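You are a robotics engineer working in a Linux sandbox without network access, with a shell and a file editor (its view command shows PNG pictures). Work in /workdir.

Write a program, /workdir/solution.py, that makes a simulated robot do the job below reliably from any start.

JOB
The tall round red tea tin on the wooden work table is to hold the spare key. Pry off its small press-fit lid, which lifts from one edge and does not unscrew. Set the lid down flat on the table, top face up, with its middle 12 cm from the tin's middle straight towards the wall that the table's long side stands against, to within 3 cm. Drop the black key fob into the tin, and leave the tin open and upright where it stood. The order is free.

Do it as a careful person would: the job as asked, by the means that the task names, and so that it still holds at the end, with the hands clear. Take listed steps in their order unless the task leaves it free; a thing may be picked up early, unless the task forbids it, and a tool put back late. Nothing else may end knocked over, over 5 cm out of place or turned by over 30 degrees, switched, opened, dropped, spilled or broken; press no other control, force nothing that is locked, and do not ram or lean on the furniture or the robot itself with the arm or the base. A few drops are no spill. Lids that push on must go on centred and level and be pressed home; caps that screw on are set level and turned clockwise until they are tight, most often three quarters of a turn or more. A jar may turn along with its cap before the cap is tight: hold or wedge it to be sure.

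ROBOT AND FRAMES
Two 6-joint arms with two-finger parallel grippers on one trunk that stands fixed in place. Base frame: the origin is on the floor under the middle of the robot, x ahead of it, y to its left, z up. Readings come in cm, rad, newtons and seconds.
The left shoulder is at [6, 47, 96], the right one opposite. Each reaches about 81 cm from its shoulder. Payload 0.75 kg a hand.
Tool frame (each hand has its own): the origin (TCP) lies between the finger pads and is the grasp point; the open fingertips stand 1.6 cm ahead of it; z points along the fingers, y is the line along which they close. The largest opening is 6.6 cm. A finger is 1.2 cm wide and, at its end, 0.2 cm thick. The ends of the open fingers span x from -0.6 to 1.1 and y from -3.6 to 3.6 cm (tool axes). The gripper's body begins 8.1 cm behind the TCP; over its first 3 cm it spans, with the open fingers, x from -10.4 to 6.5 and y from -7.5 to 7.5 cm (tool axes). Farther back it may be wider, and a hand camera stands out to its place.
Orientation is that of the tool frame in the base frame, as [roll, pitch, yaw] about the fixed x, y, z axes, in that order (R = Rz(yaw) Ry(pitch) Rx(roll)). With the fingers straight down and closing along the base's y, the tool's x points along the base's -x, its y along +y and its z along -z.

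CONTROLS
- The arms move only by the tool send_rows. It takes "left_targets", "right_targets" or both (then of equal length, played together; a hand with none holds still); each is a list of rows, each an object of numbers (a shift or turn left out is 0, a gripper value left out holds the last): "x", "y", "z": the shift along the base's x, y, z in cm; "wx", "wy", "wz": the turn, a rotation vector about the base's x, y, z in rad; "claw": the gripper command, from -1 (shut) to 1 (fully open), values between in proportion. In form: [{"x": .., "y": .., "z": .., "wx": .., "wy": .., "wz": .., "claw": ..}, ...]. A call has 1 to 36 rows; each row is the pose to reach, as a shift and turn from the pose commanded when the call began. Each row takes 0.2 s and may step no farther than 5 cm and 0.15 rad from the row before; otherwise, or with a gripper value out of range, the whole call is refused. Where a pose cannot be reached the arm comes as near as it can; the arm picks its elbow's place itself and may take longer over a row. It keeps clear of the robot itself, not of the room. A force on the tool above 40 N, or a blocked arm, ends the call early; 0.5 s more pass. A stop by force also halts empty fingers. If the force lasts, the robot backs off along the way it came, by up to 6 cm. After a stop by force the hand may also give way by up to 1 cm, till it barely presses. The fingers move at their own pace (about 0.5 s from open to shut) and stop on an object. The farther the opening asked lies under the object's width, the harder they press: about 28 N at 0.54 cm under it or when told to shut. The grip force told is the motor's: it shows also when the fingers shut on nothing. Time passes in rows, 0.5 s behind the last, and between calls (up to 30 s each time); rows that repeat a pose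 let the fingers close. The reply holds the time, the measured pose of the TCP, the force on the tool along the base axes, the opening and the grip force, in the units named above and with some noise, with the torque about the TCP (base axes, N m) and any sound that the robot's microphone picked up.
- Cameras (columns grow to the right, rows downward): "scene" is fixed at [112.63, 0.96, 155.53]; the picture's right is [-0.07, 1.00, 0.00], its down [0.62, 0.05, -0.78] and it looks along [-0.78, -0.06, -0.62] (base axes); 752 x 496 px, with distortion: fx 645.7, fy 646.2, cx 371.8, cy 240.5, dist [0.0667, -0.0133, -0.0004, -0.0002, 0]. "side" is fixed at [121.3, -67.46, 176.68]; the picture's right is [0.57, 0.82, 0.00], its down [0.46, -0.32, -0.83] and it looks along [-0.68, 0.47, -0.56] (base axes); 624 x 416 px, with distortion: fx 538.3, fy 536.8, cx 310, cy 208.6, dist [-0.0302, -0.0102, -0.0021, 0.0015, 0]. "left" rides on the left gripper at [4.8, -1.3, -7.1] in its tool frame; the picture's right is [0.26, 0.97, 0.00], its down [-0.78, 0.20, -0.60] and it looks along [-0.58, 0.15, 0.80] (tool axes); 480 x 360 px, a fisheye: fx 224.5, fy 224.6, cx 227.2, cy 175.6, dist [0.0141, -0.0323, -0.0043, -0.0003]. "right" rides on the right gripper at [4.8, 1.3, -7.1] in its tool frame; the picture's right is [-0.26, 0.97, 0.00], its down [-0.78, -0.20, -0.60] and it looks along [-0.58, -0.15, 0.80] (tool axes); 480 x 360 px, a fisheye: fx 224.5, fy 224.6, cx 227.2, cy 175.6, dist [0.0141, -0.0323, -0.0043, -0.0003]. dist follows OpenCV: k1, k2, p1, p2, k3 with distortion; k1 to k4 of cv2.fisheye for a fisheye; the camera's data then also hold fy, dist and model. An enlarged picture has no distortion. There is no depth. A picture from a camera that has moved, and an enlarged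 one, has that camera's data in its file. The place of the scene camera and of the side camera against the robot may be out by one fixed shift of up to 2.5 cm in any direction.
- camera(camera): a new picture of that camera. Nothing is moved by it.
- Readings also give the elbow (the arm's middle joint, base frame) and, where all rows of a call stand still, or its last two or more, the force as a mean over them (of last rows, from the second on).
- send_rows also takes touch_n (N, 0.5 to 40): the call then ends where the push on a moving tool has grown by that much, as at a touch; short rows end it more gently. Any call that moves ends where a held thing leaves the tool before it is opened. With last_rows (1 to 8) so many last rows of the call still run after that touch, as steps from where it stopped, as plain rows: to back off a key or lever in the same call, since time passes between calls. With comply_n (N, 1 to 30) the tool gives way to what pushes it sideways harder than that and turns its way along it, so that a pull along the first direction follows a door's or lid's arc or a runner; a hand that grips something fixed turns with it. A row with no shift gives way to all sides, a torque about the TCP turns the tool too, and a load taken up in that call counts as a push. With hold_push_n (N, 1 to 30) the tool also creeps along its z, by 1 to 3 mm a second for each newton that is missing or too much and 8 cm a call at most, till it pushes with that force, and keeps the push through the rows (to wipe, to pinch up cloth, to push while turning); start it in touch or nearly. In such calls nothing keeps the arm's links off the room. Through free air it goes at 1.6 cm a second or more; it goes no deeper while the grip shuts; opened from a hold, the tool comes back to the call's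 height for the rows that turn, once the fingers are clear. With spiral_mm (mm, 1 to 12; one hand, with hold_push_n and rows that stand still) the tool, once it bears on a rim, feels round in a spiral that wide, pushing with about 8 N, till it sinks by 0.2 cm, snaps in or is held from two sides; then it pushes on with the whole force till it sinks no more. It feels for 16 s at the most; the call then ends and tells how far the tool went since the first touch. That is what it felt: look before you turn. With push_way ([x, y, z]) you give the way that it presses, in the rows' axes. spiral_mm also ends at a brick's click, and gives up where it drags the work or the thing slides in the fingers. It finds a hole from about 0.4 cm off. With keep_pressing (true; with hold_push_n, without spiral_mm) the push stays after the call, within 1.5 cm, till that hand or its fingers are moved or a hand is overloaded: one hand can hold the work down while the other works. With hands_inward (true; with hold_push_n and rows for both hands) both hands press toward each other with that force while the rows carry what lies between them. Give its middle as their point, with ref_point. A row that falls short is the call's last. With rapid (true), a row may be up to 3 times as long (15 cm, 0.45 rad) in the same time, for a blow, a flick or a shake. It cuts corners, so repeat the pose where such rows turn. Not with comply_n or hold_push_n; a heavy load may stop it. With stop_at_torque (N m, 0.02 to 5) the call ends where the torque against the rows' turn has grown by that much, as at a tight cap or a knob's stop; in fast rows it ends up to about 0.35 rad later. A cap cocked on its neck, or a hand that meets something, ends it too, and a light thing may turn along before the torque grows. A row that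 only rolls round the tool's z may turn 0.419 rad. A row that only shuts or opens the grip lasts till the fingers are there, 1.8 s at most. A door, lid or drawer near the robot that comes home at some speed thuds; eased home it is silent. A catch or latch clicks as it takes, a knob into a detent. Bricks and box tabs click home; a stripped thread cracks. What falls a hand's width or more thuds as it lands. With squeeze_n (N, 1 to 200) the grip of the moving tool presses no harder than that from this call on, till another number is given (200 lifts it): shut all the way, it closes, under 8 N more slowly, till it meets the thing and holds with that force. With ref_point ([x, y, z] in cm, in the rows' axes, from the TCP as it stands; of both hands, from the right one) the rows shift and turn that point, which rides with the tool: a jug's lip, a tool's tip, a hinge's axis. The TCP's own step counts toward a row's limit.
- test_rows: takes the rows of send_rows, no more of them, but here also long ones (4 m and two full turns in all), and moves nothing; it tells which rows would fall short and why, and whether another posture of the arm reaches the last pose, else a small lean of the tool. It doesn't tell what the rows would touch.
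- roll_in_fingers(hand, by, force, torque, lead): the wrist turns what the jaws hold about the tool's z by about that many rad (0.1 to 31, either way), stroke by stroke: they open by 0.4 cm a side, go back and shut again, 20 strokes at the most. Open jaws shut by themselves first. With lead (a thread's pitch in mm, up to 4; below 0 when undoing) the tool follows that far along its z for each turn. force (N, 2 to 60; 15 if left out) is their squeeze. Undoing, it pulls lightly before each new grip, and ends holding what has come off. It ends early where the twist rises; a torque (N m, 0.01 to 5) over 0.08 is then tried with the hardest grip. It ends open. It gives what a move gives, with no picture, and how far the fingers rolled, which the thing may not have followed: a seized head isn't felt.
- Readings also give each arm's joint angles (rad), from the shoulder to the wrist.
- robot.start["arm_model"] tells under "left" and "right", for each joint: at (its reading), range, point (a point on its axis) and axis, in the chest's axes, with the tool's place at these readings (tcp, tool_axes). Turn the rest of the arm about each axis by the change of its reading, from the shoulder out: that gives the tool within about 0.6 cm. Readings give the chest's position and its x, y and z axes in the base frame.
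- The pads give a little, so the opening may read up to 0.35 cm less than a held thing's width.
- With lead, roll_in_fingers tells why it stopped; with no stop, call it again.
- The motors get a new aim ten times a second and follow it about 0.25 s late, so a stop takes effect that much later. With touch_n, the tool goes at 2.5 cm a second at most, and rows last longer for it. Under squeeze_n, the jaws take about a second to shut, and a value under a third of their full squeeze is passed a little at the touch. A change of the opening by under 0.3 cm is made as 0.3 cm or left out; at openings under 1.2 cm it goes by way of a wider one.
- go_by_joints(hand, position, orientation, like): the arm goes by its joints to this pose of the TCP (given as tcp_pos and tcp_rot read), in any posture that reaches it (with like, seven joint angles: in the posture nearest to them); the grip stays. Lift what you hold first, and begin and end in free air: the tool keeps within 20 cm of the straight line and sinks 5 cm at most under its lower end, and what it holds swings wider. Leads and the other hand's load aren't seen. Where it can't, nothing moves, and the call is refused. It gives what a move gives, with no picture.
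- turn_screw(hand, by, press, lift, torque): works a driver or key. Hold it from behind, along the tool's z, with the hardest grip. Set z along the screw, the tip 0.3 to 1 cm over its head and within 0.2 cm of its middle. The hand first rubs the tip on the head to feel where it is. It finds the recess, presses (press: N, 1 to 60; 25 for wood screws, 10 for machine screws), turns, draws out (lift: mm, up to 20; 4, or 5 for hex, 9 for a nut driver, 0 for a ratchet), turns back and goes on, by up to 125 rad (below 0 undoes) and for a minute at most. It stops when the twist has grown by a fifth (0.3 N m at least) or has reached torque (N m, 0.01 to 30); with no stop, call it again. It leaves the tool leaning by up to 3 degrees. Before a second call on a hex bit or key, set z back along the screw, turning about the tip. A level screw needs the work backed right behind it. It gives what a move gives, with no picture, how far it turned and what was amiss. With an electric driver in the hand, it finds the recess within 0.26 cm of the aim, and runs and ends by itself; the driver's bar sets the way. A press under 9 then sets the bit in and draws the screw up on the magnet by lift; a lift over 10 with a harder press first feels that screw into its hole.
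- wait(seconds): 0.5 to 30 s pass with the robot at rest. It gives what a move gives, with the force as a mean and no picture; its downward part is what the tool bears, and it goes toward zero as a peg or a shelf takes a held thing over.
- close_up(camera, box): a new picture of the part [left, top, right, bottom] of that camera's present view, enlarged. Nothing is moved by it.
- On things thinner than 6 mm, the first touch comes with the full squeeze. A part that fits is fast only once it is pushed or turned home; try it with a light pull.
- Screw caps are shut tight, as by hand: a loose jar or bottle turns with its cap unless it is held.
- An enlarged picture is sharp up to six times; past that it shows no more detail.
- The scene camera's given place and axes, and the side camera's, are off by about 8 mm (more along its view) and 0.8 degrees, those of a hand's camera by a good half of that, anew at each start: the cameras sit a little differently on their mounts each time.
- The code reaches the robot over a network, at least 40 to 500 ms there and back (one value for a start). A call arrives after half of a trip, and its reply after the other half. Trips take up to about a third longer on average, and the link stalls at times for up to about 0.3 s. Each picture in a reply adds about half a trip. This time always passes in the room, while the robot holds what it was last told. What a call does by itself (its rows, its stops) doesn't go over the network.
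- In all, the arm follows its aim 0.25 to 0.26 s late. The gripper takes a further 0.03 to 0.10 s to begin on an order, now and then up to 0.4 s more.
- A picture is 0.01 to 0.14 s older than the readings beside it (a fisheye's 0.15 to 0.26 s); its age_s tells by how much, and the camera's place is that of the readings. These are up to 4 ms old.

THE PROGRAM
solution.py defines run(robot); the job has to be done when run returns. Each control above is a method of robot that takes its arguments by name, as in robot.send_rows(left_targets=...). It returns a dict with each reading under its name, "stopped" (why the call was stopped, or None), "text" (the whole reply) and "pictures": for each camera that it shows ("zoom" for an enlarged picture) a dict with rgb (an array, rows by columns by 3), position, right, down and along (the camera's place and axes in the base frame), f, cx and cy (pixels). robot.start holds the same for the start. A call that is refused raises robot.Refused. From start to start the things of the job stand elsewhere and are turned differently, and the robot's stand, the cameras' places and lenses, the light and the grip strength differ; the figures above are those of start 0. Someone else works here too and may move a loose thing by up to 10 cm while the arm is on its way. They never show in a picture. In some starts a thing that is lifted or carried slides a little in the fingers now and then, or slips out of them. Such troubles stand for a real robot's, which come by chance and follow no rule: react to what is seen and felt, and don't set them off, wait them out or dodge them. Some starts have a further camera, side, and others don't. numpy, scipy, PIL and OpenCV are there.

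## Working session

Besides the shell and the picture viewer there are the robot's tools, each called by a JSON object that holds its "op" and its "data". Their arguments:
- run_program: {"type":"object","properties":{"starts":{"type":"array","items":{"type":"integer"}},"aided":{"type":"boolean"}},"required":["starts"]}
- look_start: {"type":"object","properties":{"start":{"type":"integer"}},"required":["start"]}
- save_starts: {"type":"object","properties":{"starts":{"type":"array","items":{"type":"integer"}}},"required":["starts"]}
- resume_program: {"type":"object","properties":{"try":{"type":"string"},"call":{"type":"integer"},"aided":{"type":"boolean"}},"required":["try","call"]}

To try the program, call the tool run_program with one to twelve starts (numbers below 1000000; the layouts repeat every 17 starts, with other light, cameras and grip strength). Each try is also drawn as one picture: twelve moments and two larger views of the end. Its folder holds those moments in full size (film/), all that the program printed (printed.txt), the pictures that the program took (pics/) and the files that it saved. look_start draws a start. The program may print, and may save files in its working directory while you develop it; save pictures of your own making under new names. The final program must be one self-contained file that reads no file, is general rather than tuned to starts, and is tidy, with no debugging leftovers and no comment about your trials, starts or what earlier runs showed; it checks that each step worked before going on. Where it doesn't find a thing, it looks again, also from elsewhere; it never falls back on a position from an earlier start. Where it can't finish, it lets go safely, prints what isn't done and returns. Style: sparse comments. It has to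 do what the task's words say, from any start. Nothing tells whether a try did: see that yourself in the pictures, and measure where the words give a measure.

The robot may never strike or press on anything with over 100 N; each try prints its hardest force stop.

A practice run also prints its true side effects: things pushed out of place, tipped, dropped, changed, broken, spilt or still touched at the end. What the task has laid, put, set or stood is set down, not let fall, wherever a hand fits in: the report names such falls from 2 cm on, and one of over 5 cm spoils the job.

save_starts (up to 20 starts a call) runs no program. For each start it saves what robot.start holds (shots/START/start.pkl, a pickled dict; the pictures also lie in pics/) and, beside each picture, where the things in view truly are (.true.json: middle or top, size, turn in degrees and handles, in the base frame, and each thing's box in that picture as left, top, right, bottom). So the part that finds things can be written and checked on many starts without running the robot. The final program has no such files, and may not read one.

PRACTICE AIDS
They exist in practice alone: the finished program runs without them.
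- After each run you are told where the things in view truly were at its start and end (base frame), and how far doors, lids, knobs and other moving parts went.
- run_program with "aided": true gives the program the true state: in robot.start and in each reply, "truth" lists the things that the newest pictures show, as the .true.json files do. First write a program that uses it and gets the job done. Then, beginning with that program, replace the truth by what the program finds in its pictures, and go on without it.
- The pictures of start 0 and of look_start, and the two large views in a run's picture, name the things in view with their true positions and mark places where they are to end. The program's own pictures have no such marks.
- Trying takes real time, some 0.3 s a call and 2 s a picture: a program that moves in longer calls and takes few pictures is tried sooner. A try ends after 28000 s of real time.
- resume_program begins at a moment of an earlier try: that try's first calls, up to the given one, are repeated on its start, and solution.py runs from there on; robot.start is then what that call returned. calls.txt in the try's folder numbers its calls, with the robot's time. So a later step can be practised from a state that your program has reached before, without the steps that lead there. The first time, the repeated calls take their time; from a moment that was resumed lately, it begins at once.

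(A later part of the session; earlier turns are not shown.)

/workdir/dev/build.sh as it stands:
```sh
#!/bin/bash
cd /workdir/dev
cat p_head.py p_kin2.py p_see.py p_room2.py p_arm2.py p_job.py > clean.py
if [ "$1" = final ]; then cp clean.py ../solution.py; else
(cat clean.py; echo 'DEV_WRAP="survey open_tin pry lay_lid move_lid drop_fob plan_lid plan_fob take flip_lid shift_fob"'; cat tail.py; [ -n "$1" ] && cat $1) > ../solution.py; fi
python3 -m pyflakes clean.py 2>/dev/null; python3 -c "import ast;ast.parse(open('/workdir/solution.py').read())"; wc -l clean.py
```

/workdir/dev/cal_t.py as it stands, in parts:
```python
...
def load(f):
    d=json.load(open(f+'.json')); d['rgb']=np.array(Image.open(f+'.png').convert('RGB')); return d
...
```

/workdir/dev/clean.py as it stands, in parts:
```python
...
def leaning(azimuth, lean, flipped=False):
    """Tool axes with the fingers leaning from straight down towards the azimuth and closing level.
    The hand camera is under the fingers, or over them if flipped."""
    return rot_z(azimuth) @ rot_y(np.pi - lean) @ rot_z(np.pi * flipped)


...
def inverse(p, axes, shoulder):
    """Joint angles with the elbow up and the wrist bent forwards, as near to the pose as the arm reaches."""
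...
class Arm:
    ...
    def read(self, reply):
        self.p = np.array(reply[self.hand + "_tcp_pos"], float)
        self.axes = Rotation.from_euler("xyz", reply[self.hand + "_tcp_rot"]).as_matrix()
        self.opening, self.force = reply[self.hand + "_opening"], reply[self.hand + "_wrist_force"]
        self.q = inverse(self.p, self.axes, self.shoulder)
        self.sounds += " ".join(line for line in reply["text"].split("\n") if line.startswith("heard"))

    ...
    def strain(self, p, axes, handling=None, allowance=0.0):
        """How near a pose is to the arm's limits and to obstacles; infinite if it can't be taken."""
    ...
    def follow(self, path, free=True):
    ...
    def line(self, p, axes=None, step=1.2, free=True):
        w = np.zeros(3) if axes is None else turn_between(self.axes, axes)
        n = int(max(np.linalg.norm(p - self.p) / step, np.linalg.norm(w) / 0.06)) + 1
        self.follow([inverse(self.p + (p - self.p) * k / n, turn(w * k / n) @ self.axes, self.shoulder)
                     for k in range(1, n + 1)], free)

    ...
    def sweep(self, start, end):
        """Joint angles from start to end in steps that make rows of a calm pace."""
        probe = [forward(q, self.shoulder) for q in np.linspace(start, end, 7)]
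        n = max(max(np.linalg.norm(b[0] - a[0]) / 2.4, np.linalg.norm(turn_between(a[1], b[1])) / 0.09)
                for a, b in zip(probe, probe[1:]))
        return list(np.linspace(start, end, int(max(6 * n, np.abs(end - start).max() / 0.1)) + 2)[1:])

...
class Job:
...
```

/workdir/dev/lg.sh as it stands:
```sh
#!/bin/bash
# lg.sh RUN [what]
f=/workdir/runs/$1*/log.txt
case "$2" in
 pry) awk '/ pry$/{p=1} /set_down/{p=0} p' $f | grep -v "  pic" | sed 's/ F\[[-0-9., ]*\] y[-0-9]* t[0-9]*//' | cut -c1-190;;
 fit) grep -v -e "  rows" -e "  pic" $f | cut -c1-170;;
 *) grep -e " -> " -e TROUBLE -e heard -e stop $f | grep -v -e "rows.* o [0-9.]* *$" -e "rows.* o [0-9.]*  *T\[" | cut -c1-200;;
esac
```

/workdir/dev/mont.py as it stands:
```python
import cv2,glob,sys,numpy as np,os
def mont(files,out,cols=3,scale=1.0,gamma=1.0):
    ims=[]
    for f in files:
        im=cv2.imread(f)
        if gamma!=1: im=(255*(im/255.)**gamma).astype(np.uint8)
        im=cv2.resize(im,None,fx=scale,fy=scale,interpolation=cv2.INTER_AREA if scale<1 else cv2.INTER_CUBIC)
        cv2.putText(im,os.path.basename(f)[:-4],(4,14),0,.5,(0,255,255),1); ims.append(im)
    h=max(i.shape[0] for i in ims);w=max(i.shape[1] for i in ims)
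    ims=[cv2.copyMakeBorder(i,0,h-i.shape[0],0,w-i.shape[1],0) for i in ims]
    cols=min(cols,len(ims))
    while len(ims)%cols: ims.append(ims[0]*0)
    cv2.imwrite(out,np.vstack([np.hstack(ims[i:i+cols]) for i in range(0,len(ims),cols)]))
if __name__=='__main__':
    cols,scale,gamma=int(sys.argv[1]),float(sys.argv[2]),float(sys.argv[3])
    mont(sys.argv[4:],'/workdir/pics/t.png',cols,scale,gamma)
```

View /workdir/pics/t.png

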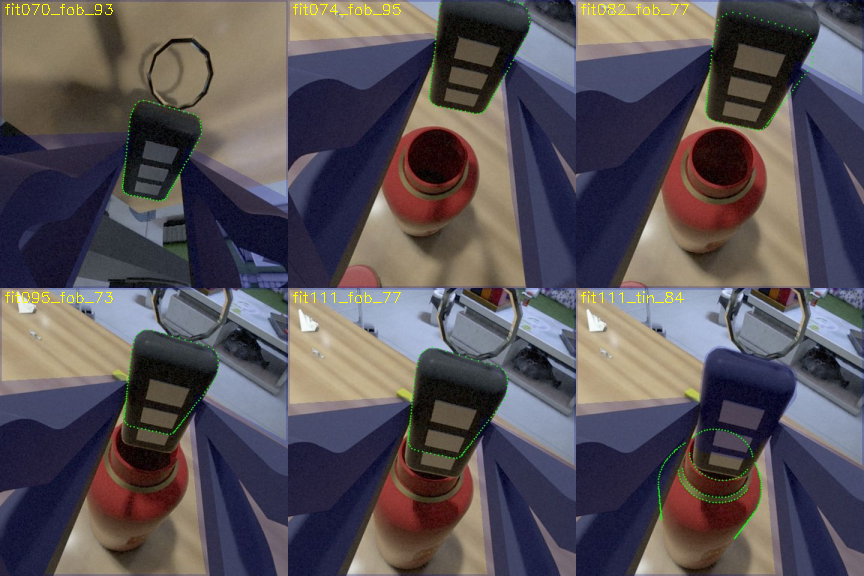

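```bash
cd /workdir; sed -n '/plan_fob ->/,/TROUBLE/p' runs/014_start27/log.txt | grep -v "  pic" | cut -c1-150 | head -32; echo; dev/lg.sh 014_start27 pry | cut -c1-175
```

```text
  73   84.8 plan_fob -> ('right', array([3.14, 0.1 , 0.  ]), ()) 0.4s
  73   84.8 take
  74   92.9   rows r 21 [ 10.38  29.73 -28.61]  -> [ 39.97 -17.42  88.03] [-3.1   0.12  3.06] F [-6. -5.  3.] o 6.59  
  75   93.7   rows r 1 [0.97 0.89 2.14]  -> [ 40.62 -16.78  88.6 ] [-3.13  0.13  3.06] F [-4. -4. -4.] o 6.59  
  76   93.7   fit fob [ 41.67 -17.55  78.05] moved [-0.38 -0.2  -0.37] up [ 0.03 -0.02  1.  ] s 1.00 m 1.00 d 0.15
  77   96.0   rows r 5 [-0.18 -1.41 -7.54]  -> [ 40.72 -17.73  82.99] [3.12 0.06 3.1 ] F [2. 4. 6.] o 6.59  
  78   96.8   rows r 1 [0.74 0.29 0.12]  -> [ 41.03 -17.76  82.48] [3.13 0.07 3.11] F [-11.  -9.   3.] o 6.59  
  79   96.8   fit fob [ 41.8  -17.59  78.13] moved [ 0.13 -0.04  0.09] up [0.04 0.   1.  ] s 1.00 m 1.00 d 0.03
  80   98.7   rows r 3 [ 0.1   0.37 -3.16]  -> [ 41.3  -17.45  79.64] [-3.14  0.06  3.1 ] F [-12. -11.   5.] o 6.58  
  81   99.5   rows r 1 [-0.41 -0.47 -0.64]  -> [ 41.4  -17.39  79.59] [-3.14  0.07  3.1 ] F [ 5.  6. 15.] o 6.59  
  82  100.3   rows r 1 [-0.04 -0.22 -0.24]  -> [ 41.39 -17.39  79.6 ] [-3.14  0.07  3.1 ] F [ 7.  8. 19.] o 6.59  
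  83  101.1   rows r 1 [-0.18 -0.23 -0.25]  -> [ 41.39 -17.4   79.61] [3.14 0.07 3.11] F [ 7. 10. 16.] o 6.59  
  84  101.9   rows r 1 [0.3  0.18 0.04]  -> [ 41.38 -17.4   79.61] [3.14 0.07 3.11] F [-10.  -6.  14.] o 6.58  
  85  102.8   rows r 1 [-0.07 -0.15 -0.26]  -> [ 41.41 -17.41  79.59] [-3.14  0.07  3.1 ] F [-10.  -6.  16.] o 6.58  
  86  103.6   rows r 1 [-0.39 -0.38 -0.55]  -> [ 41.42 -17.42  79.59] [-3.14  0.07  3.1 ] F [ 6.  7. 22.] o 6.58  
  87  103.6   fit fob [ 41.9  -17.7   78.18] moved [ 0.1  -0.11  0.05] up [0.03 0.   1.  ] s 1.00 m 1.00 d 0.03
  88  105.0   rows r 1 [-0.12 -0.25 -0.2 ]  -> [ 41.42 -17.43  79.6 ] [3.14 0.07 3.1 ] F [10. 14. 26.] o 6.56  
  89  105.9   rows r 1 [-0.12 -0.24 -0.21]  -> [ 41.39 -17.44  79.61] [3.14 0.07 3.11] F [ 7. 11. 27.] o 6.54  
  90  106.7   rows r 1 [-0.22 -0.35 -0.23]  -> [ 41.35 -17.48  79.62] [3.14 0.07 3.11] F [ 8. 14. 25.] o 6.46  
  91  107.6   rows r 1 [0.47 0.16 0.14]  -> [ 41.38 -17.48  79.63] [3.14 0.07 3.1 ] F [-8. -2. 22.] o 6.48  
  92  108.4   rows r 1 [-0.54 -0.59 -0.62]  -> [ 41.39 -17.52  79.61] [3.14 0.07 3.1 ] F [11. 16. 28.] o 6.42  
  93  109.2   rows r 1 [-0.09 -0.15 -0.22]  -> [ 41.39 -17.53  79.61] [3.14 0.07 3.1 ] F [ 5. 11. 30.] o 6.4  
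  94  110.4   rows r 1 [-0.09 -0.14 -0.22]  -> [ 41.4  -17.4   79.63] [3.14 0.07 3.1 ] F [2. 4. 1.] o 6.58 stopped in row 1 (right hand): the force on
  94  110.4 take TROUBLE the right arm stopped: stopped in row 1 (right hand): the force on the tool passed its limit at 40 N (the readings are from a
 101  118.1 plan_fob -> ('right', array([3.14, 0.1 , 0.  ]), ()) 0.2s
 101  118.1 take
 102  125.9   rows r 20 [ 10.44  29.22 -27.96]  -> [ 40.34 -18.08  88.3 ] [-3.12  0.12  3.07] F [3. 2. 6.] o 6.59  
 103  126.8   rows r 1 [0.57 0.56 0.99]  -> [ 40.47 -17.55  88.84] [-3.13  0.1   3.07] F [-13. -11.  -2.] o 6.59  
 104  126.8   fit fob [ 41.51 -17.54  78.  ] moved [-0.7   0.25 -0.7 ] up [0.01 0.01 1.  ] s 1.00 m 1.00 d 0.10
 105  129.2   rows r 6 [-0.15 -0.13 -6.56]  -> [ 40.59 -17.19  82.88] [-3.14  0.09  3.1 ] F [3. 3. 7.] o 6.59  
 106  129.2   fit fob [ 41.77 -17.68  78.08] moved [ 0.26 -0.14  0.08] up [0.02 0.   1.  ] s 1.00 m 1.00 d 0.04
 107  130.6   rows r 1 [ 0.56 -0.19  0.26]  -> [ 40.84 -17.75  82.54] [-3.13  0.08  3.1 ] F [-13. -11.   2.] o 6.59  

  28   32.6 pry
  29   33.5   rows l 1 [ 0.   0.  -0.5]  -> [55.76  3.39 97.06] [-3.1   0.8   2.65] F [ 16. -16.   4.] o 5.28  T[55.8, 2.6, 87.3] y135 t0 L[55.7, 2.5, 95.9] y135 t0
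  30   34.3   rows l 1 [-0.04  0.04 -0.5 ]  -> [55.74  3.38 97.06] [-3.1   0.81  2.64] F [ 14. -15.   4.] o 5.28  T[55.8, 2.5, 87.3] y135 t0 L[55.7, 2.5, 95.9] y135 t0
  31   35.1   rows l 1 [-0.03  0.06 -0.5 ]  -> [55.7   3.46 97.07] [-3.1   0.82  2.64] F [ 16. -13.   7.] o 5.28  T[55.7, 2.6, 87.3] y135 t0 L[55.7, 2.6, 95.9] y135 t0
  32   36.0   rows l 1 [ 0.01 -0.02 -0.5 ]  -> [55.77  3.44 97.05] [-3.1   0.83  2.64] F [ 14. -14.   8.] o 5.28  T[55.8, 2.5, 87.3] y134 t0 L[55.7, 2.5, 95.9] y134 t0
  33   36.8   rows l 1 [-0.07  0.   -0.5 ]  -> [55.76  3.46 97.04] [-3.1   0.83  2.64] F [ 15. -14.  10.] o 5.28  T[55.8, 2.5, 87.3] y134 t0 L[55.7, 2.5, 95.9] y134 t0
  34   37.6   rows l 1 [-0.06 -0.02 -0.5 ]  -> [55.74  3.52 97.05] [-3.09  0.84  2.64] F [ 16. -13.  11.] o 5.28  T[55.7, 2.6, 87.3] y134 t0 L[55.7, 2.6, 95.9] y134 t0
  35   38.4   rows l 1 [-0.04 -0.07 -0.5 ]  -> [55.76  3.49 97.04] [-3.1   0.85  2.64] F [10. -8. 11.] o 5.28  T[55.7, 2.5, 87.3] y134 t0 L[55.7, 2.5, 95.9] y134 t0
  36   39.2   rows l 1 [-0.07 -0.04 -0.5 ]  -> [55.82  3.49 96.99] [-3.1   0.86  2.65] F [ 13. -12.  14.] o 5.28  T[55.8, 2.5, 87.3] y134 t0 L[55.8, 2.5, 95.9] y134 t0
  37   40.0   rows l 1 [-0.13 -0.04 -0.5 ]  -> [55.83  3.5  96.98] [-3.09  0.87  2.65] F [12. -9. 15.] o 5.28  T[55.8, 2.5, 87.3] y134 t0 L[55.8, 2.5, 95.9] y134 t0
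  38   40.9   rows l 1 [-0.14 -0.05 -0.5 ]  -> [55.81  3.52 96.98] [-3.09  0.88  2.65] F [ 14. -11.  17.] o 5.28  T[55.7, 2.5, 87.3] y134 t0 L[55.7, 2.5, 95.9] y134 t0
  39   41.7   rows l 1 [-0.13 -0.06 -0.5 ]  -> [55.84  3.5  96.96] [-3.09  0.89  2.65] F [11. -7. 20.] o 5.28  T[55.8, 2.5, 87.3] y134 t0 L[55.8, 2.5, 95.9] y134 t0
  40   42.8   rows l 2 [-0.16 -0.04 -0.5 ]  -> [55.72  3.39 96.97] [-3.11  0.9   2.65] F [ 9. -4. 20.] o 5.28  T[55.7, 2.4, 87.3] y134 t1 L[55.6, 2.4, 95.9] y134 t1
  41   43.8   rows l 2 [-0.05  0.06 -0.5 ]  -> [55.52  3.16 96.99] [-3.14  0.91  2.63] F [ 7. -5. 20.] o 5.28  T[55.6, 2.3, 87.4] y134 t1 L[55.5, 2.1, 96.0] y134 t2
  42   44.8   rows l 2 [ 0.14  0.28 -0.5 ]  -> [55.5   3.18 96.9 ] [3.11 0.91 2.6 ] F [ 8. -7. 23.] o 5.28  T[55.6, 2.3, 87.4] y134 t1 L[55.5, 2.1, 96.0] y134 t2
  43   45.8   rows l 2 [0.16 0.26 0.  ]  -> [55.57  3.42 96.73] [3.07 0.91 2.57] F [-1.  3. 18.] o 5.31  T[55.6, 2.4, 87.3] y134 t1 L[55.5, 2.4, 95.9] y134 t1
  44   46.8   rows l 2 [0.08 0.   0.  ]  -> [55.41  3.39 96.65] [3.03 0.91 2.54] F [-9. 11. 15.] o 5.34  T[55.6, 2.4, 87.4] y134 t1 L[55.4, 2.4, 96.0] y134 t1
  45   47.9   rows l 2 [0.23 0.02 0.  ]  -> [55.45  3.33 96.58] [2.98 0.9  2.51] F [-9. 12. 16.] o 5.38  T[55.6, 2.4, 87.4] y134 t1 L[55.4, 2.3, 96.0] y134 t1
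  46   49.0   rows l 2 [0.19 0.07 0.  ]  -> [55.57  3.23 96.5 ] [2.96 0.9  2.49] F [-11.  12.  15.] o 5.41  T[55.6, 2.4, 87.4] y134 t1 L[55.5, 2.2, 96.0] y134 t1
  47   50.0   rows l 2 [0.07 0.16 0.  ]  -> [55.34  2.93 96.53] [2.92 0.9  2.46] F [-6.  5. 17.] o 5.41  T[55.5, 2.2, 87.4] y134 t2 L[55.3, 1.9, 96.0] y134 t2
  48   51.0   rows l 2 [0.29 0.45 0.  ]  -> [55.27  2.85 96.52] [2.9  0.9  2.45] F [  5. -13.  21.] o 5.41  T[55.5, 2.2, 87.5] y135 t3 L[55.2, 1.9, 96.1] y134 t3
  49   52.1   rows l 2 [0.35 0.53 0.  ]  -> [55.23  2.79 96.53] [2.89 0.91 2.44] F [-3. -3. 18.] o 5.42  T[55.5, 2.2, 87.5] y135 t3 L[55.2, 1.8, 96.1] y134 t3
  50   53.1   rows l 2 [0.39 0.59 0.  ]  -> [55.98  3.7  96.64] [2.78 0.89 2.34] F [  1. -10.  19.] o 5.38  heard: pop T[56.0, 2.8, 87.3] y134 t0 L[55.9, 2.7, 96.2] y133 t8
  51   56.3   rows l 13 [-1.   -2.19  7.  ]  -> [55.41  3.48 98.7 ] [2.72 0.77 2.3 ] F [-12.  17.  -4.] o 5.31  T[55.9, 5.0, 87.4] y132 t2 L[55.5, 2.8, 98.2] y133 t15
  52   57.5   rows l 3 [ 0.1 -0.1  1.7]  -> [ 55.57   3.25 100.25] [2.72 0.78 2.3 ] F [-12.  16.  -4.] o 5.31  T[56.1, 4.9, 87.3] y132 t0 L[55.7, 2.6, 99.7] y133 t14
  53   59.4   rows l 6 [ 0.24  0.53 -0.76]  -> [55.95  3.57 98.91] [-3.13  0.78  2.63] F [ 17. -18.   5.] o 5.28  
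  54   60.3   rows l 1 [-0.24 -0.13  1.16]  -> [55.81  3.51 99.01] [-3.1   0.78  2.65] F [ 12. -12.  -3.] o 5.26  
  55   61.1   rows l 1 [-0.06 -0.29  1.66]  -> [55.71  3.18 99.96] [-3.09  0.79  2.66] F [ 1.  1. -8.] o 5.26  
  56   61.1   fit tin [56.34  5.38 96.76] moved [0.29 2.   0.21] up [0.03 0.02 1.  ] s 0.83 m 0.92 d 0.03
```

```bash
cd /workdir; awk '/ pry$/{p=1} / survey$/{if(p)exit} p' runs/014_start18/log.txt | tail -36 | sed 's/ F\[[-0-9., ]*\] y[-0-9]* t[0-9]*//' | cut -c1-185;  awk '/move_lid$/{p=1} / survey$/{if(p)exit} p' runs/014_start18/log.txt | sed 's/ F\[[-0-9., ]*\] y[-0-9]* t[0-9]*//' | cut -c1-185
```

```text
  23   24.6   rows l 1 [-0.12  0.14 -0.5 ]  -> [56.25 11.86 96.57] [3.12 0.67 2.09] F [ 17. -10.  15.] o 5.29  T[56.4, 12.0, 87.3] y-180 t0 L[56.4, 12.0, 95.9] y-180 t0
  24   25.6   rows l 1 [-0.06  0.13 -0.5 ]  -> [56.25 11.86 96.54] [3.12 0.68 2.09] F [ 17. -10.  18.] o 5.29  T[56.4, 12.0, 87.3] y-180 t0 L[56.4, 12.0, 95.9] y-180 t0
  25   26.4   rows l 1 [-0.06  0.13 -0.5 ]  -> [56.19 11.89 96.47] [3.11 0.69 2.09] F [ 15. -10.  19.] o 5.29  T[56.4, 12.0, 87.3] y-180 t0 L[56.4, 12.1, 95.9] y-180 t0
  26   27.3   rows l 1 [-0.01  0.1  -0.5 ]  -> [56.17 11.91 96.21] [3.12 0.69 2.09] F [ 16. -10.  20.] o 5.28  T[56.4, 12.0, 87.3] y-180 t0 L[56.4, 12.1, 95.9] y179 t0
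  27   28.4   rows l 2 [ 0.01  0.08 -0.5 ]  -> [56.12 12.02 96.2 ] [3.14 0.7  2.1 ] F [-6. -0. 15.] o 5.26  T[56.4, 12.1, 87.3] y180 t0 L[56.3, 12.1, 95.9] y179 t0
  28   29.3   rows l 1 [ 0.07 -0.02 -0.5 ]  -> [56.11 12.   96.19] [3.14 0.7  2.1 ] F [-4. -0. 19.] o 5.26  T[56.3, 12.1, 87.3] y180 t0 L[56.3, 12.1, 95.9] y179 t0
  29   30.2   rows l 1 [ 0.08  0.   -0.5 ]  -> [56.2  11.92 96.14] [3.14 0.71 2.1 ] F [-2. -1. 23.] o 5.26  T[56.4, 12.0, 87.3] y180 t0 L[56.4, 12.0, 95.9] y179 t0
  30   31.3   rows l 2 [-0.01  0.08  0.  ]  -> [56.24 12.02 96.11] [-3.13  0.71  2.1 ] F [-17.   6.  17.] o 5.26  T[56.4, 12.1, 87.3] y179 t0 L[56.4, 12.1, 95.9] y178 t0
  31   32.2   rows l 1 [-0.05 -0.01 -0.5 ]  -> [56.31 11.97 96.11] [-3.12  0.72  2.1 ] F [ 2. -2. 28.] o 5.26  T[56.4, 12.1, 87.3] y179 t0 L[56.5, 12.1, 95.9] y178 t0
  32   33.3   rows l 2 [-0.12  0.04  0.  ]  -> [56.36 12.11 96.12] [-3.11  0.72  2.1 ] F [-9.  2. 21.] o 5.26  T[56.5, 12.2, 87.3] y178 t1 L[56.5, 12.2, 95.9] y177 t1
  33   34.5   rows l 2 [-0.17 -0.1  -0.5 ]  -> [56.46 12.24 96.15] [-3.1   0.73  2.1 ] F [-5.  2. 24.] o 5.26  T[56.5, 12.2, 87.4] y178 t1 L[56.6, 12.3, 96.0] y177 t1
  34   35.7   rows l 2 [-0.26 -0.22  0.  ]  -> [56.27 12.2  96.15] [-3.07  0.73  2.12] F [-16.   7.  21.] o 5.29  T[56.4, 12.2, 87.3] y177 t0 L[56.4, 12.3, 95.9] y176 t1
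  35   36.8   rows l 2 [-0.07 -0.18 -0.5 ]  -> [56.4  12.2  96.19] [-3.02  0.74  2.15] F [-19.  10.  24.] o 5.28  heard: pop T[56.4, 12.2, 87.3] y177 t0 L[56.5, 12.3, 96.0] y176 t2
  36   39.9   rows l 12 [ 1.11 -0.53  6.5 ]  -> [56.38 12.06 96.62] [-2.93  0.62  2.23] F [-20.  10.  -0.] o 5.26  T[56.3, 12.2, 87.3] y177 t0 L[56.4, 12.2, 96.4] y177 t6
  37   41.2   rows l 3 [-0.16  0.04  2.89]  -> [56.39 11.98 97.88] [-2.93  0.62  2.22] F [-8.  4. -7.] o 5.26  T[56.3, 12.2, 87.3] y177 t0 L[56.4, 12.1, 97.7] y176 t6
  38   42.5   rows l 3 [-0.34  0.09  1.28]  -> [56.21 11.93 98.84] [-3.13  0.62  2.1 ] F [ 22. -12.   3.] o 5.26  
  39   43.4   rows l 1 [-0.02  0.06  0.8 ]  -> [56.2  12.03 99.37] [3.14 0.62 2.09] F [13. -7. -2.] o 5.25  
  40   43.4   pic close_up {'camera': 'left', 'box': [95, 0, 365, 208]} T[56.3, 12.2, 87.3] y177 t0 L[56.2, 12.2, 99.3] y177 t4
  40   43.4   fit tin [56.33 12.   96.45] moved [0.1  0.14 0.15] up [ 0.01 -0.02  1.  ] s 0.71 m 0.91 d 0.03
  40   43.4 set_down
  41   48.3   rows l 18 [ -0.17  12.14 -16.55]  -> [55.76 24.28 85.74] [-3.13  0.67  1.83] F [3. 0. 6.] o 5.26  
  42   49.2   rows l 1 [ 0.89 -0.1  -0.42]  -> [56.21 24.2  84.82] [-3.14  0.64  1.84] F [-15.   4.   2.] o 5.25  
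  43   50.5   rows l 3 [-0.33  0.25 -3.61]  -> [56.13 24.19 81.67] [3.14 0.65 1.82] F [ 4. -2.  5.] o 5.25  
  44   51.4   rows l 1 [-0.01  0.   -0.35]  -> [56.16 24.24 81.29] [3.14 0.65 1.83] F [2. 0. 5.] o 5.25  T[56.3, 12.2, 87.3] y177 t0 L[56.5, 24.5, 81.1] y162 t4
  45   52.3   rows l 1 [-0.01  0.   -0.35]  -> [56.15 24.23 80.97] [3.14 0.65 1.83] F [2. 0. 5.] o 5.25  T[56.3, 12.2, 87.3] y177 t0 L[56.5, 24.5, 80.7] y162 t4
  46   53.2   rows l 1 [-0.01  0.   -0.35]  -> [56.15 24.24 80.55] [3.14 0.65 1.83] F [ 1. -1.  5.] o 5.25  T[56.3, 12.2, 87.3] y177 t0 L[56.5, 24.5, 80.3] y162 t4
  47   54.1   rows l 1 [-0.01  0.   -0.35]  -> [56.16 24.23 80.22] [3.14 0.65 1.83] F [ 2. -1.  4.] o 5.25  T[56.3, 12.2, 87.3] y177 t0 L[56.5, 24.5, 79.9] y162 t4
  48   55.0   rows l 1 [-0.01  0.   -0.35]  -> [56.13 24.23 79.92] [3.14 0.65 1.83] F [ 3. -1.  5.] o 5.25  T[56.3, 12.2, 87.3] y177 t0 L[56.5, 24.5, 79.6] y162 t4
  49   55.8   rows l 1 [-0.01  0.   -0.35]  -> [56.13 24.21 79.62] [3.14 0.65 1.83] F [1. 1. 7.] o 5.25  T[56.3, 12.2, 87.3] y177 t0 L[56.5, 24.5, 79.4] y162 t4
  50   56.7   rows l 1 [-0.01  0.   -0.35]  -> [56.17 24.22 79.6 ] [3.14 0.66 1.84] F [4. 0. 9.] o 5.25  T[56.3, 12.2, 87.3] y177 t0 L[56.5, 24.5, 79.4] y163 t4
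  51   57.6   rows l 1 [-0.01  0.   -0.35]  -> [56.23 24.22 79.62] [3.14 0.66 1.84] F [-2.  3. 13.] o 5.26  T[56.3, 12.2, 87.3] y177 t0 L[56.6, 24.5, 79.4] y163 t4
  52   58.5   rows l 1 [ 0.86 -0.16  2.96]  -> [56.26 24.25 79.64] [3.13 0.66 1.83] F [ 7. -2. -7.] o 5.25  T[56.3, 12.2, 87.3] y177 t0 L[56.6, 24.5, 79.4] y163 t5
  53   60.2   rows l 3 [0 0 0] 1 -> [56.29 24.22 79.7 ] [3.13 0.66 1.82] F [-0. -2. -0.] o 6.55  
  54   62.1   rows l 6 [ 0.16 -0.08  6.35]  -> [56.72 24.26 85.58] [3.12 0.65 1.82] F [-2.  1. -8.] o 6.55  
  55   67.6   rows l 24 [-27.5   22.84  29.56]  -> [ 30.35  46.67 117.59] [3.12 0.02 3.12] F [10. -1.  8.] o 6.55  
  56   68.7   rows l 2 [-0.2   0.22 -1.58]  -> [ 29.96  47.03 116.04] [ 3.14 -0.   -3.14] F [10. -1. 10.] o 6.55  
 110  148.5 move_lid
 110  148.5 plan_lid
 110  148.5 plan_lid -> ('left', array([-1.31,  0.5 ,  0.  ]), (np.float64(-1.3089969389957472),)) 0.5s
 110  148.5 take
 111  153.8   rows l 20 [ 26.43 -16.71 -28.93]  -> [55.78 30.51 87.33] [-3.12  0.47  1.85] F [-10.   3.   3.] o 6.6  
 112  154.9   rows l 2 [ 1.06 -0.22  2.79]  -> [56.61 30.24 88.1 ] [3.12 0.47 1.81] F [-1.  2. -6.] o 6.6  
 113  154.9   pic close_up {'camera': 'left', 'box': [121, 0, 323, 190]} T[56.3, 12.2, 87.3] y177 t0 L[56.7, 24.5, 79.1] y160 t0
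 113  154.9   fit lid [56.63 24.37 78.52] moved [-1.16 -1.97 -0.51] up [ 0.   -0.01  1.  ] s 1.00 m 0.88 d 0.08
 114  157.2   rows l 6 [-1.1  -4.21 -7.8 ]  -> [56.09 26.02 82.6 ] [3.14 0.48 1.83] F [4. 0. 6.] o 6.6  
 115  157.2   pic close_up {'camera': 'left', 'box': [149, 44, 293, 187]} T[56.3, 12.2, 87.3] y177 t0 L[56.7, 24.5, 79.1] y160 t0
 115  157.2   fit lid [56.57 24.3  78.77] moved [-0.07 -0.07  0.25] up [ 0.01 -0.02  1.  ] s 1.00 m 0.95 d 0.02
 116  158.6   rows l 1 [ 0.33 -0.15  0.71]  -> [56.18 25.88 82.92] [-3.14  0.48  1.83] F [-17.   4.   2.] o 6.6  
 117  158.6   pic close_up {'camera': 'left', 'box': [148, 41, 292, 185]} T[56.3, 12.2, 87.3] y177 t0 L[56.7, 24.5, 79.1] y160 t0
 117  158.6   fit lid [56.57 24.3  78.77] moved [0. 0. 0.] up [ 0.01 -0.02  1.  ] s 1.00 m 0.96 d 0.02
 118  160.3   rows l 3 [ 0.41 -1.66 -3.06]  -> [56.3  24.33 79.83] [-3.12  0.48  1.84] F [-15.   4.   5.] o 6.6  
 119  161.2   rows l 1 [ 0.3  -0.03  0.15]  -> [56.68 24.24 79.95] [-3.13  0.48  1.84] F [-16.   6.   5.] o 6.6  
 120  161.2   pic close_up {'camera': 'left', 'box': [120, 42, 313, 236]} T[56.3, 12.2, 87.3] y177 t0 L[56.7, 24.5, 79.1] y160 t0
 120  161.2   fit lid [56.56 24.26 78.84] moved [-0.   -0.05  0.08] up [ 0.01 -0.02  1.  ] s 0.98 m 0.90 d 0.02
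 121  163.2   rows l 3 [0 0 0] -1 -> [56.83 24.21 79.95] [-3.14  0.48  1.84] F [-13.   3.   3.] o 5.19  
 122  164.7   rows l 4 [ 0.3  -0.16  6.15]  -> [56.78 24.13 83.81] [-3.13  0.48  1.84] F [-1.  1. -8.] o 5.19  
 122  164.7 set_down
 123  165.6   rows l 1 [-0.48 -0.22  0.96]  -> [56.7  23.77 85.27] [3.14 0.5  1.83] F [18. -5. -6.] o 5.19  
 124  167.1   rows l 4 [-0.46  0.24 -5.72]  -> [56.44 23.88 81.79] [3.14 0.51 1.83] F [ 5. -0.  5.] o 5.19  
 125  168.0   rows l 1 [-0.01  0.   -0.35]  -> [56.43 23.88 81.46] [3.14 0.51 1.83] F [ 4. -0.  5.] o 5.19  T[56.3, 12.2, 87.3] y177 t0 L[56.6, 24.2, 80.7] y159 t1
 126  168.9   rows l 1 [-0.01  0.   -0.35]  -> [56.42 23.88 81.08] [3.14 0.5  1.83] F [ 5. -0.  5.] o 5.19  T[56.3, 12.2, 87.3] y177 t0 L[56.6, 24.2, 80.3] y159 t1
 127  169.8   rows l 1 [-0.01  0.   -0.35]  -> [56.45 23.89 80.73] [3.14 0.5  1.83] F [ 4. -0.  4.] o 5.19  T[56.3, 12.2, 87.3] y177 t0 L[56.6, 24.2, 80.0] y159 t1
 128  170.8   rows l 1 [-0.01  0.   -0.35]  -> [56.43 23.86 80.39] [3.14 0.5  1.83] F [ 5. -1.  5.] o 5.19  T[56.3, 12.2, 87.3] y177 t0 L[56.6, 24.2, 79.6] y159 t1
 129  171.7   rows l 1 [-0.01  0.   -0.35]  -> [56.33 23.91 80.06] [3.14 0.5  1.83] F [ 4. -1.  4.] o 5.19  T[56.3, 12.2, 87.3] y177 t0 L[56.5, 24.3, 79.3] y159 t1
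 130  172.6   rows l 1 [-0.01  0.   -0.35]  -> [56.37 23.88 79.94] [3.13 0.51 1.83] F [ 3. -0.  7.] o 5.19  T[56.3, 12.2, 87.3] y177 t0 L[56.6, 24.2, 79.2] y159 t1
 131  173.4   rows l 1 [-0.01  0.   -0.35]  -> [56.4  23.86 79.91] [3.14 0.51 1.83] F [-6.  4. 11.] o 5.19  T[56.3, 12.2, 87.3] y177 t0 L[56.6, 24.2, 79.1] y159 t1
 132  174.5   rows l 1 [ 0.56 -0.25  2.73]  -> [56.27 23.92 79.89] [-3.14  0.5   1.84] F [ 6. -2. -7.] o 5.19  T[56.3, 12.2, 87.3] y177 t0 L[56.5, 24.3, 79.1] y159 t0
 133  176.4   rows l 3 [0 0 0] 1 -> [56.26 23.92 79.9 ] [-3.14  0.5   1.84] F [ 4. -0.  0.] o 6.58  
 134  178.3   rows l 6 [ 0.31 -0.04  6.42]  -> [56.69 23.73 85.81] [3.14 0.51 1.83] F [-1. -0. -8.] o 6.58  
 135  183.2   rows l 21 [-27.47  23.54  29.2 ]  -> [ 30.58  46.82 117.51] [3.12 0.01 3.13] F [11. -2.  8.] o 6.58  
 136  184.3   rows l 2 [-0.45  0.1  -1.51]  -> [ 29.86  47.05 116.1 ] [ 3.14 -0.01  3.14] F [11. -1. 10.] o 6.58  
```

```bash
cd /workdir; head -c 900 runs/014_start21/calls.txt; echo; grep fingers runs/014*/log.txt | cut -c1-170; ls runs/005_start2 runs/006_start2 runs/007_start2 | head -40; head -50 dev/cal_k.py
```

```text
1 1.9 s send_rows
2 2.2 s camera
3 2.6 s camera
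4 3.1 s close_up
5 3.7 s camera
6 4.1 s camera
7 4.6 s camera
8 5.1 s camera
9 5.6 s camera
10 6.1 s camera
11 8.2 s close_up
12 13.4 s send_rows
13 14.4 s send_rows
14 14.7 s close_up
15 17.0 s send_rows
16 17.2 s close_up
17 18.9 s send_rows
18 19.2 s close_up
19 21.0 s send_rows
20 22.0 s send_rows
21 23.1 s send_rows
22 24.1 s send_rows
23 25.1 s send_rows
24 26.1 s send_rows
25 27.2 s send_rows
26 28.6 s send_rows
27 29.7 s send_rows
28 30.9 s send_rows
29 32.1 s send_rows
30 33.3 s send_rows
31 35.5 s send_rows
32 37.0 s send_rows
33 38.4 s send_rows
34 38.7 s close_up
35 43.6 s send_rows
36 44.6 s send_rows
37 46.0 s send_rows
38 46.9 s send_rows
39 47.9 s send_rows
40 48.9 s send_rows
41 49.9 s send_rows
42 50.9 s send_rows
43 52.2 s send_rows
44 53.7 s send_rows
45 55.7 s send_rows
46 60.9 s send_rows
47 62.1 s send_rows
48 62.3 s 
runs/014_start17/log.txt:   7    2.0   fit fingers [ 30.2   46.75 116.32] moved [-0.03 -0.34  0.31] up [-0.01 -0.   -1.  ] s 1.00 m 1.00 d 0.04
runs/014_start17/log.txt:   9    2.0   fit fingers [ 29.85 -46.74 115.89] moved [-0.23  0.27  0.03] up [-0. -0. -1.] s 1.00 m 1.00 d 0.04
runs/014_start18/log.txt:   7    3.5   fit fingers [ 30.15  46.57 116.04] moved [ 0.04 -0.57 -0.14] up [-0.01 -0.01 -1.  ] s 1.00 m 1.00 d 0.04
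runs/014_start18/log.txt:   9    3.5   fit fingers [ 30.14 -46.49 115.76] moved [ 0.12  0.48 -0.05] up [-0.01 -0.   -1.  ] s 1.00 m 1.00 d 0.04
runs/014_start20/log.txt:   8    2.3   fit fingers [ 29.75  47.22 115.91] moved [-0.41  0.03  0.11] up [-0.01 -0.   -1.  ] s 1.00 m 1.00 d 0.04
runs/014_start20/log.txt:  10    2.3   fit fingers [ 30.02 -47.32 115.45] moved [-0.04 -0.32 -0.38] up [-0.01 -0.   -1.  ] s 1.00 m 1.00 d 0.04
runs/014_start21/log.txt:   7    1.9   fit fingers [ 29.65  46.76 115.98] moved [-0.46 -0.34  0.09] up [-0.01 -0.   -1.  ] s 1.00 m 1.00 d 0.04
runs/014_start21/log.txt:   9    1.9   fit fingers [ 29.95 -47.74 115.23] moved [-0.12 -0.73 -0.62] up [-0.01 -0.   -1.  ] s 1.00 m 1.00 d 0.05
runs/014_start22/log.txt:   7    3.4   fit fingers [ 30.04  47.07 116.55] moved [-0.16 -0.    0.48] up [-0.01 -0.01 -1.  ] s 1.00 m 0.98 d 0.04
runs/014_start22/log.txt:   9    3.4   fit fingers [ 30.05 -47.26 116.25] moved [-0.01 -0.25  0.45] up [-0.01 -0.   -1.  ] s 1.00 m 1.00 d 0.04
runs/014_start27/log.txt:  10   11.1   fit fingers [ 29.68  46.64 116.48] moved [-0.42 -0.41  0.13] up [-0.01 -0.02 -1.  ] s 1.00 m 1.00 d 0.04
runs/014_start27/log.txt:  12   11.1   fit fingers [ 29.77 -46.53 115.87] moved [-0.15  0.44 -0.03] up [ 0. -0. -1.] s 1.00 m 1.00 d 0.04
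runs/005_start2:
calls.txt
film
film.png
pics
printed.txt
solution.py

runs/006_start2:
calls.txt
film
film.png
pics
printed.txt
solution.py

runs/007_start2:
calls.txt
film
film.png
fric.pkl
pics
printed.txt
solution.py
from fit0 import *
import pickle
np.set_printoptions(precision=2,suppress=True,linewidth=200)
D={d['tag']:d for d in pickle.load(open('../runs/009_start2/data.pkl','rb'))}
tags=['True_off10','True_off4','True_off0','False_off10','False_off4','False_off0']
V=[View(D[t]['pic']) for t in tags]
def box(P):
    L,rc,re,T=P
    pts=[]
    for a in np.radians(np.arange(0,360,15)+7.5):
        for e in np.radians([-90,-65,-40,-15,15,40,65,90]):
            r=rc-re+re*np.cos(e)
            pts.append([np.sign(np.cos(a))*(L-rc)+r*np.cos(a),np.sign(np.sin(a))*(1.7-rc)+r*np.sin(a),np.sign(e)*(T-re)+re*np.sin(e)])
    return np.array(pts)
P=np.array([3.45,.55,.4,.72])
X=[]
for t in tags:
    f=[x for x in D[t]['truth'] if x['name']=='key fob'][0]; y=np.radians(f['yaw'])
    X.append(np.r_[np.array(f['centre'])-1.25*np.array([np.cos(y),np.sin(y),0]),0,0,y])
X=np.array(X)
def W(P,x): return box(P)@(turn([x[3],x[4],0])@rot_z(x[5])).T+x[:3]
SC=[darkness(v.rgb) for v in V]
for m,v in enumerate(V):
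    best=(-9,)
    for dy in (-.1,-.05,0,.05,.1):
        w=W(P,X[m]+[0,0,0,0,0,dy]); i,j,t,n,h=hull_edge(v,w,spacing=10); Y=w[i]+t[:,None]*(w[j]-w[i])
        g=np.arange(-3,3.1,.12); G=np.stack(np.meshgrid(g,g,[-1.5,-.75,0,.75,1.5]),-1).reshape(-1,3)@v.axes.T
        uv=v.project(Y[None]+G[:,None]); s=np.clip(sample(SC[m],uv-4*n)-sample(SC[m],uv+4*n),-.3,.3).mean(1)
        best=max(best,(s.max(),dy,tuple(G[s.argmax()])))
    X[m,:3]+=best[2]; X[m,5]+=best[1]
P0=P.copy()
for reach in (10,7,5,4,3,3):
    obs=[]
    for m,v in enumerate(V):
        w=W(P,X[m]); i,j,t,n,h=hull_edge(v,w,spacing=4); uv=v.project(w[i]+t[:,None]*(w[j]-w[i]))
        off,st=search(v,SC[m],uv,n,reach); ok=st>.06
        obs.append((m,i[ok],j[ok],t[ok],n[ok],(uv+off[:,None]*n)[ok]))
    def res(x):
        Q=x[:4];Xs=x[4:].reshape(-1,6); ws=[W(Q,q) for q in Xs]
        return np.concatenate([((V[m].project(ws[m][i]+t[:,None]*(ws[m][j]-ws[m][i]))-uv)*n).sum(1) for m,i,j,t,n,uv in obs]+[(Q-P0)*2,(Xs[:,3:5]*20).ravel()])
    s=least_squares(res,np.r_[P,X.ravel()],loss='soft_l1',f_scale=.7); P=s.x[:4];X=s.x[4:].reshape(-1,6)
    print(P,np.median(np.abs(s.fun)),np.percentile(np.abs(s.fun),90))
print(X)
ims=[]
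for m in (0,2,3,5):
    v=V[m]; im=(255*(v.rgb[:,:,::-1]/255.)**.6).astype(np.uint8).copy(); w=W(P,X[m]); i,j,t,n,h=hull_edge(v,w,spacing=4)
    for u in v.project(w[i]+t[:,None]*(w[j]-w[i])): im[int(round(u[1])),int(round(u[0]))]=(0,255,0)
    ims.append(cv2.resize(im[70:400,140:400],None,fx=1.6,fy=1.6))
cv2.imwrite('../pics/t.png',np.hstack(ims))
```

```bash
cd /workdir; python3 dev/mont.py 3 0.75 1 runs/014_start27/fit0{76,79,87}_fob* runs/014_start27/fit0*_fin* runs/014_start21/fit060*
```

```text
(no output)
```

View /workdir/pics/t.png

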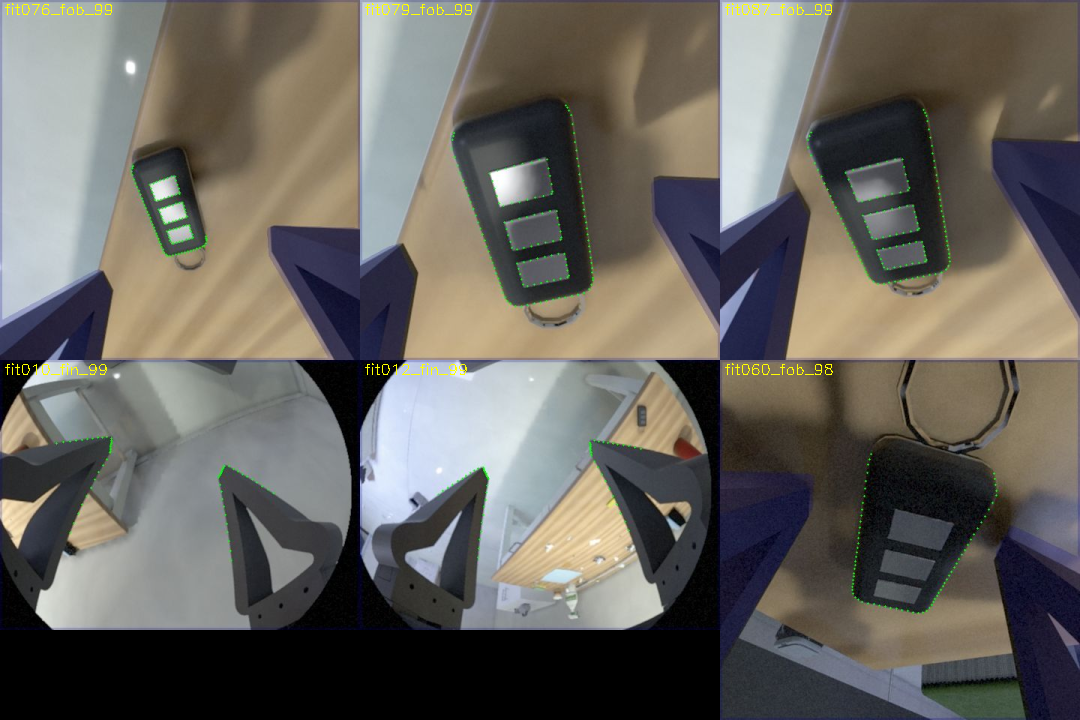

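```bash
cd /workdir; python3 - <<'EOF'
import json,glob
for s in (0,5,10,16):
    for f in glob.glob(f'shots/{s}/pics/*scene.true.json'):
        for t in json.load(open(f)):
            print(s,{k:v for k,v in t.items() if k not in('box','handles')}) if 'fob' in t['name'] or 'table' in t['name'] else 0
EOF
ls runs/014_start27/film runs/014_start27/pics | head -60;  sed -n '/plan_fob ->/,/ -1 -> /p' runs/014_start22/log.txt | grep -v "  pic" | cut -c1-150 | tail -8
```

```text
runs/014_start27/film:
00_0s.png
01_11s.png
02_49s.png
03_78s.png
04_99s.png
05_118s.png
06_159s.png
07_197s.png
08_221s.png
09_267s.png
10_355s.png
11_384s.png

runs/014_start27/pics:
000_left.json
000_left.png
000_right.json
000_right.png
000_scene.json
000_scene.png
000_side.json
000_side.png
007_scene.json
007_scene.png
008_scene.json
008_scene.png
009_zoom.json
009_zoom.png
010_side.json
010_side.png
011_side.json
011_side.png
012_left.json
012_left.png
013_left.json
013_left.png
014_right.json
014_right.png
015_right.json
015_right.png
016_zoom.json
016_zoom.png
020_zoom.json
020_zoom.png
022_zoom.json
022_zoom.png
024_zoom.json
024_zoom.png
031_zoom.json
031_zoom.png
065_zoom.json
065_zoom.png
083_scene.json
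083_scene.png
084_zoom.json
084_zoom.png
085_zoom.json
085_zoom.png
086_zoom.json
  59   73.5   rows r 36 [ 16.07  39.25 -24.5 ]  -> [45.69 -8.16 90.88] [-3.12 -0.27 -0.07] F [-14. -14.  -2.] o 6.59  
  60   74.9   rows r 4 [-2.01  5.42 -3.03]  -> [43.8  -2.8  87.75] [ 3.11 -0.33  0.3 ] F [-11. -16.   1.] o 6.59  
  61   74.9   fit fob [47.58 -0.74 78.56] moved [-0.68  0.93  0.15] up [-0.02  0.02  1.  ] s 1.00 m 1.00 d 0.06
  62   77.1   rows r 5 [ 1.03  1.31 -4.92]  -> [44.59 -1.37 82.76] [ 3.11 -0.31  0.3 ] F [-14. -18.   2.] o 6.59  
  63   77.1   fit fob [47.43 -0.91 78.54] moved [-0.15 -0.16 -0.02] up [-0.02  0.02  1.  ] s 1.00 m 0.98 d 0.02
  64   79.0   rows r 3 [ 1.18 -0.   -3.23]  -> [45.7  -1.35 79.64] [ 3.11 -0.32  0.29] F [-16. -19.   8.] o 6.59  
  65   79.0   fit fob [47.32 -0.83 78.7 ] moved [-0.11  0.08  0.16] up [-0.02  0.02  1.  ] s 1.00 m 0.91 d 0.02
  66   81.2   rows r 3 [0 0 0] -1 -> [45.77 -1.23 79.64] [ 3.11 -0.32  0.29] F [ -9. -11.   5.] o 3.28  Traceback (most recent call last):
  File "<stdin>", line 5, in <module>
TypeError: string indices must be integers, not 'str'
```

```bash
cd /workdir; python3 - <<'EOF'
import json,glob
for s in (0,5,10,16):
    for f in glob.glob(f'shots/{s}/pics/*scene.true.json'):
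        d=json.load(open(f)); d=[v for v in d.values() if isinstance(v,list)][0]
        for t in d:
            print(s,{k:v for k,v in t.items() if k not in('box','handles')}) if 'fob' in t['name'] or 'table' in t['name'] else 0
EOF
python3 - <<'EOF'
import cv2,numpy as np
a=cv2.imread('/workdir/runs/014_start27/film/04_99s.png'); print(a.shape)
cv2.imwrite('/workdir/pics/t.png',(255*(cv2.resize(a,None,fx=1.6,fy=1.6)/255.)**.7).astype(np.uint8))
EOF
```

```text
0 {'name': 'work table', 'top': [105.0, 40.5, 78.0], 'size': [144.0, 52.0], 'yaw': -180.0}
0 {'name': 'key fob', 'centre': [47.1, 1.0, 78.7], 'size': [9.4, 3.4, 1.5], 'yaw': -63.0, 'tilt': 0, 'foot_top_z': [78.0, 79.5]}
5 {'name': 'work table', 'top': [105.0, 35.5, 78.0], 'size': [144.0, 52.0], 'yaw': -180.0}
5 {'name': 'key fob', 'centre': [48.5, -0.5, 78.7], 'size': [9.4, 3.4, 1.5], 'yaw': 17.0, 'tilt': 0, 'foot_top_z': [78.0, 79.5]}
10 {'name': 'work table', 'top': [117.0, -24.4, 78.0], 'size': [144.0, 52.0], 'yaw': 135.0}
10 {'name': 'key fob', 'centre': [43.0, -17.5, 78.7], 'size': [9.4, 3.4, 1.5], 'yaw': -4.0, 'tilt': 0, 'foot_top_z': [78.0, 79.5]}
16 {'name': 'work table', 'top': [110.0, -31.5, 78.0], 'size': [144.0, 52.0], 'yaw': 135.0}
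16 {'name': 'key fob', 'centre': [33.9, -13.7, 78.7], 'size': [9.4, 3.4, 1.5], 'yaw': 59.0, 'tilt': 0, 'foot_top_z': [78.0, 79.5]}
(400, 640, 3)
```

View /workdir/pics/t.png

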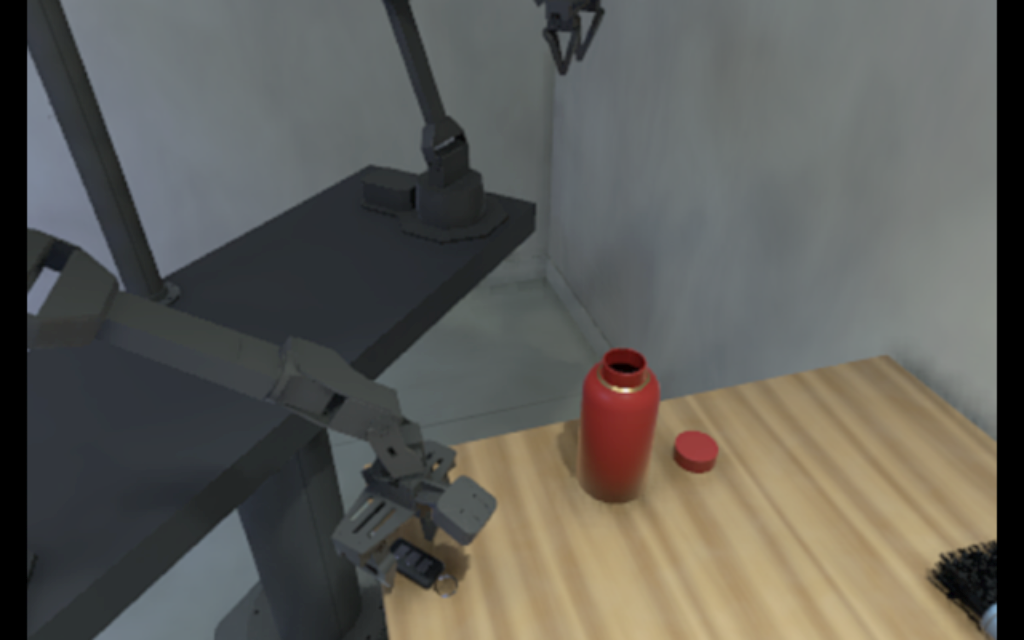

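```bash
cd /workdir/dev; cat > x_fr.py <<'EOF'
import pickle
def run(robot):
    job = Job(robot); data = []
    class R:
        start = robot.start
        def send_rows(s, **kw):
            r = robot.send_rows(**kw); data.append((kw, {k: v for k, v in r.items() if k not in ("pictures", "text", "truth")})); return r
    rng = np.random.default_rng(1)
    arm = job.arms[0]; arm.robot = R()
    data.append((None, {k: v for k, v in robot.start.items() if k not in ("pictures", "text", "truth")}))
    for p, axes in [([58, 25, 112], leaning(-1.0 + np.pi, -1.26, True)), ([45, 30, 108], leaning(-.5, .5)), ([40, 0, 108], leaning(-.8, .2))]:
        p = np.array(p, float)
        if np.isinf(arm.strain(p, axes)): print("inf", p); 
        arm.follow(arm.sweep(arm.q, inverse(p, axes, arm.shoulder)))
        for k in range(22):
            d = rng.normal(size=3) * rng.choice([.15, .4, 1.0])
            arm.line(p + d, axes)
    pickle.dump(data, open("fr.pkl", "wb"))
EOF
./build.sh x_fr.py; python3 - <<'EOF'
exec(open('/workdir/dev/clean.py').read())
for a in (leaning(-1.0+np.pi,-1.26,True),leaning(-1.0,1.26,True)):
    print(Rotation.from_matrix(a).as_euler('xyz'), inverse(np.array([58,25,112.]),a,np.array([6,47,96.])))
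EOF
```

```text
960 clean.py
[-3.14159265  1.26        2.14159265] [-0.1423214   0.23026032  1.53245805 -1.32402443  0.83692409  1.55088734]
[ 3.14159265 -1.26       -1.        ] [-0.1423214   0.23026032  1.53245805 -1.32402443  0.83692409 -1.59070532]
```

```bash
cd /workdir/dev; sed -i 's/leaning(-1.0 + np.pi, -1.26, True)/leaning(-1.0, 1.26, True)/' x_fr.py; ./build.sh x_fr.py
```

```text
960 clean.py
```

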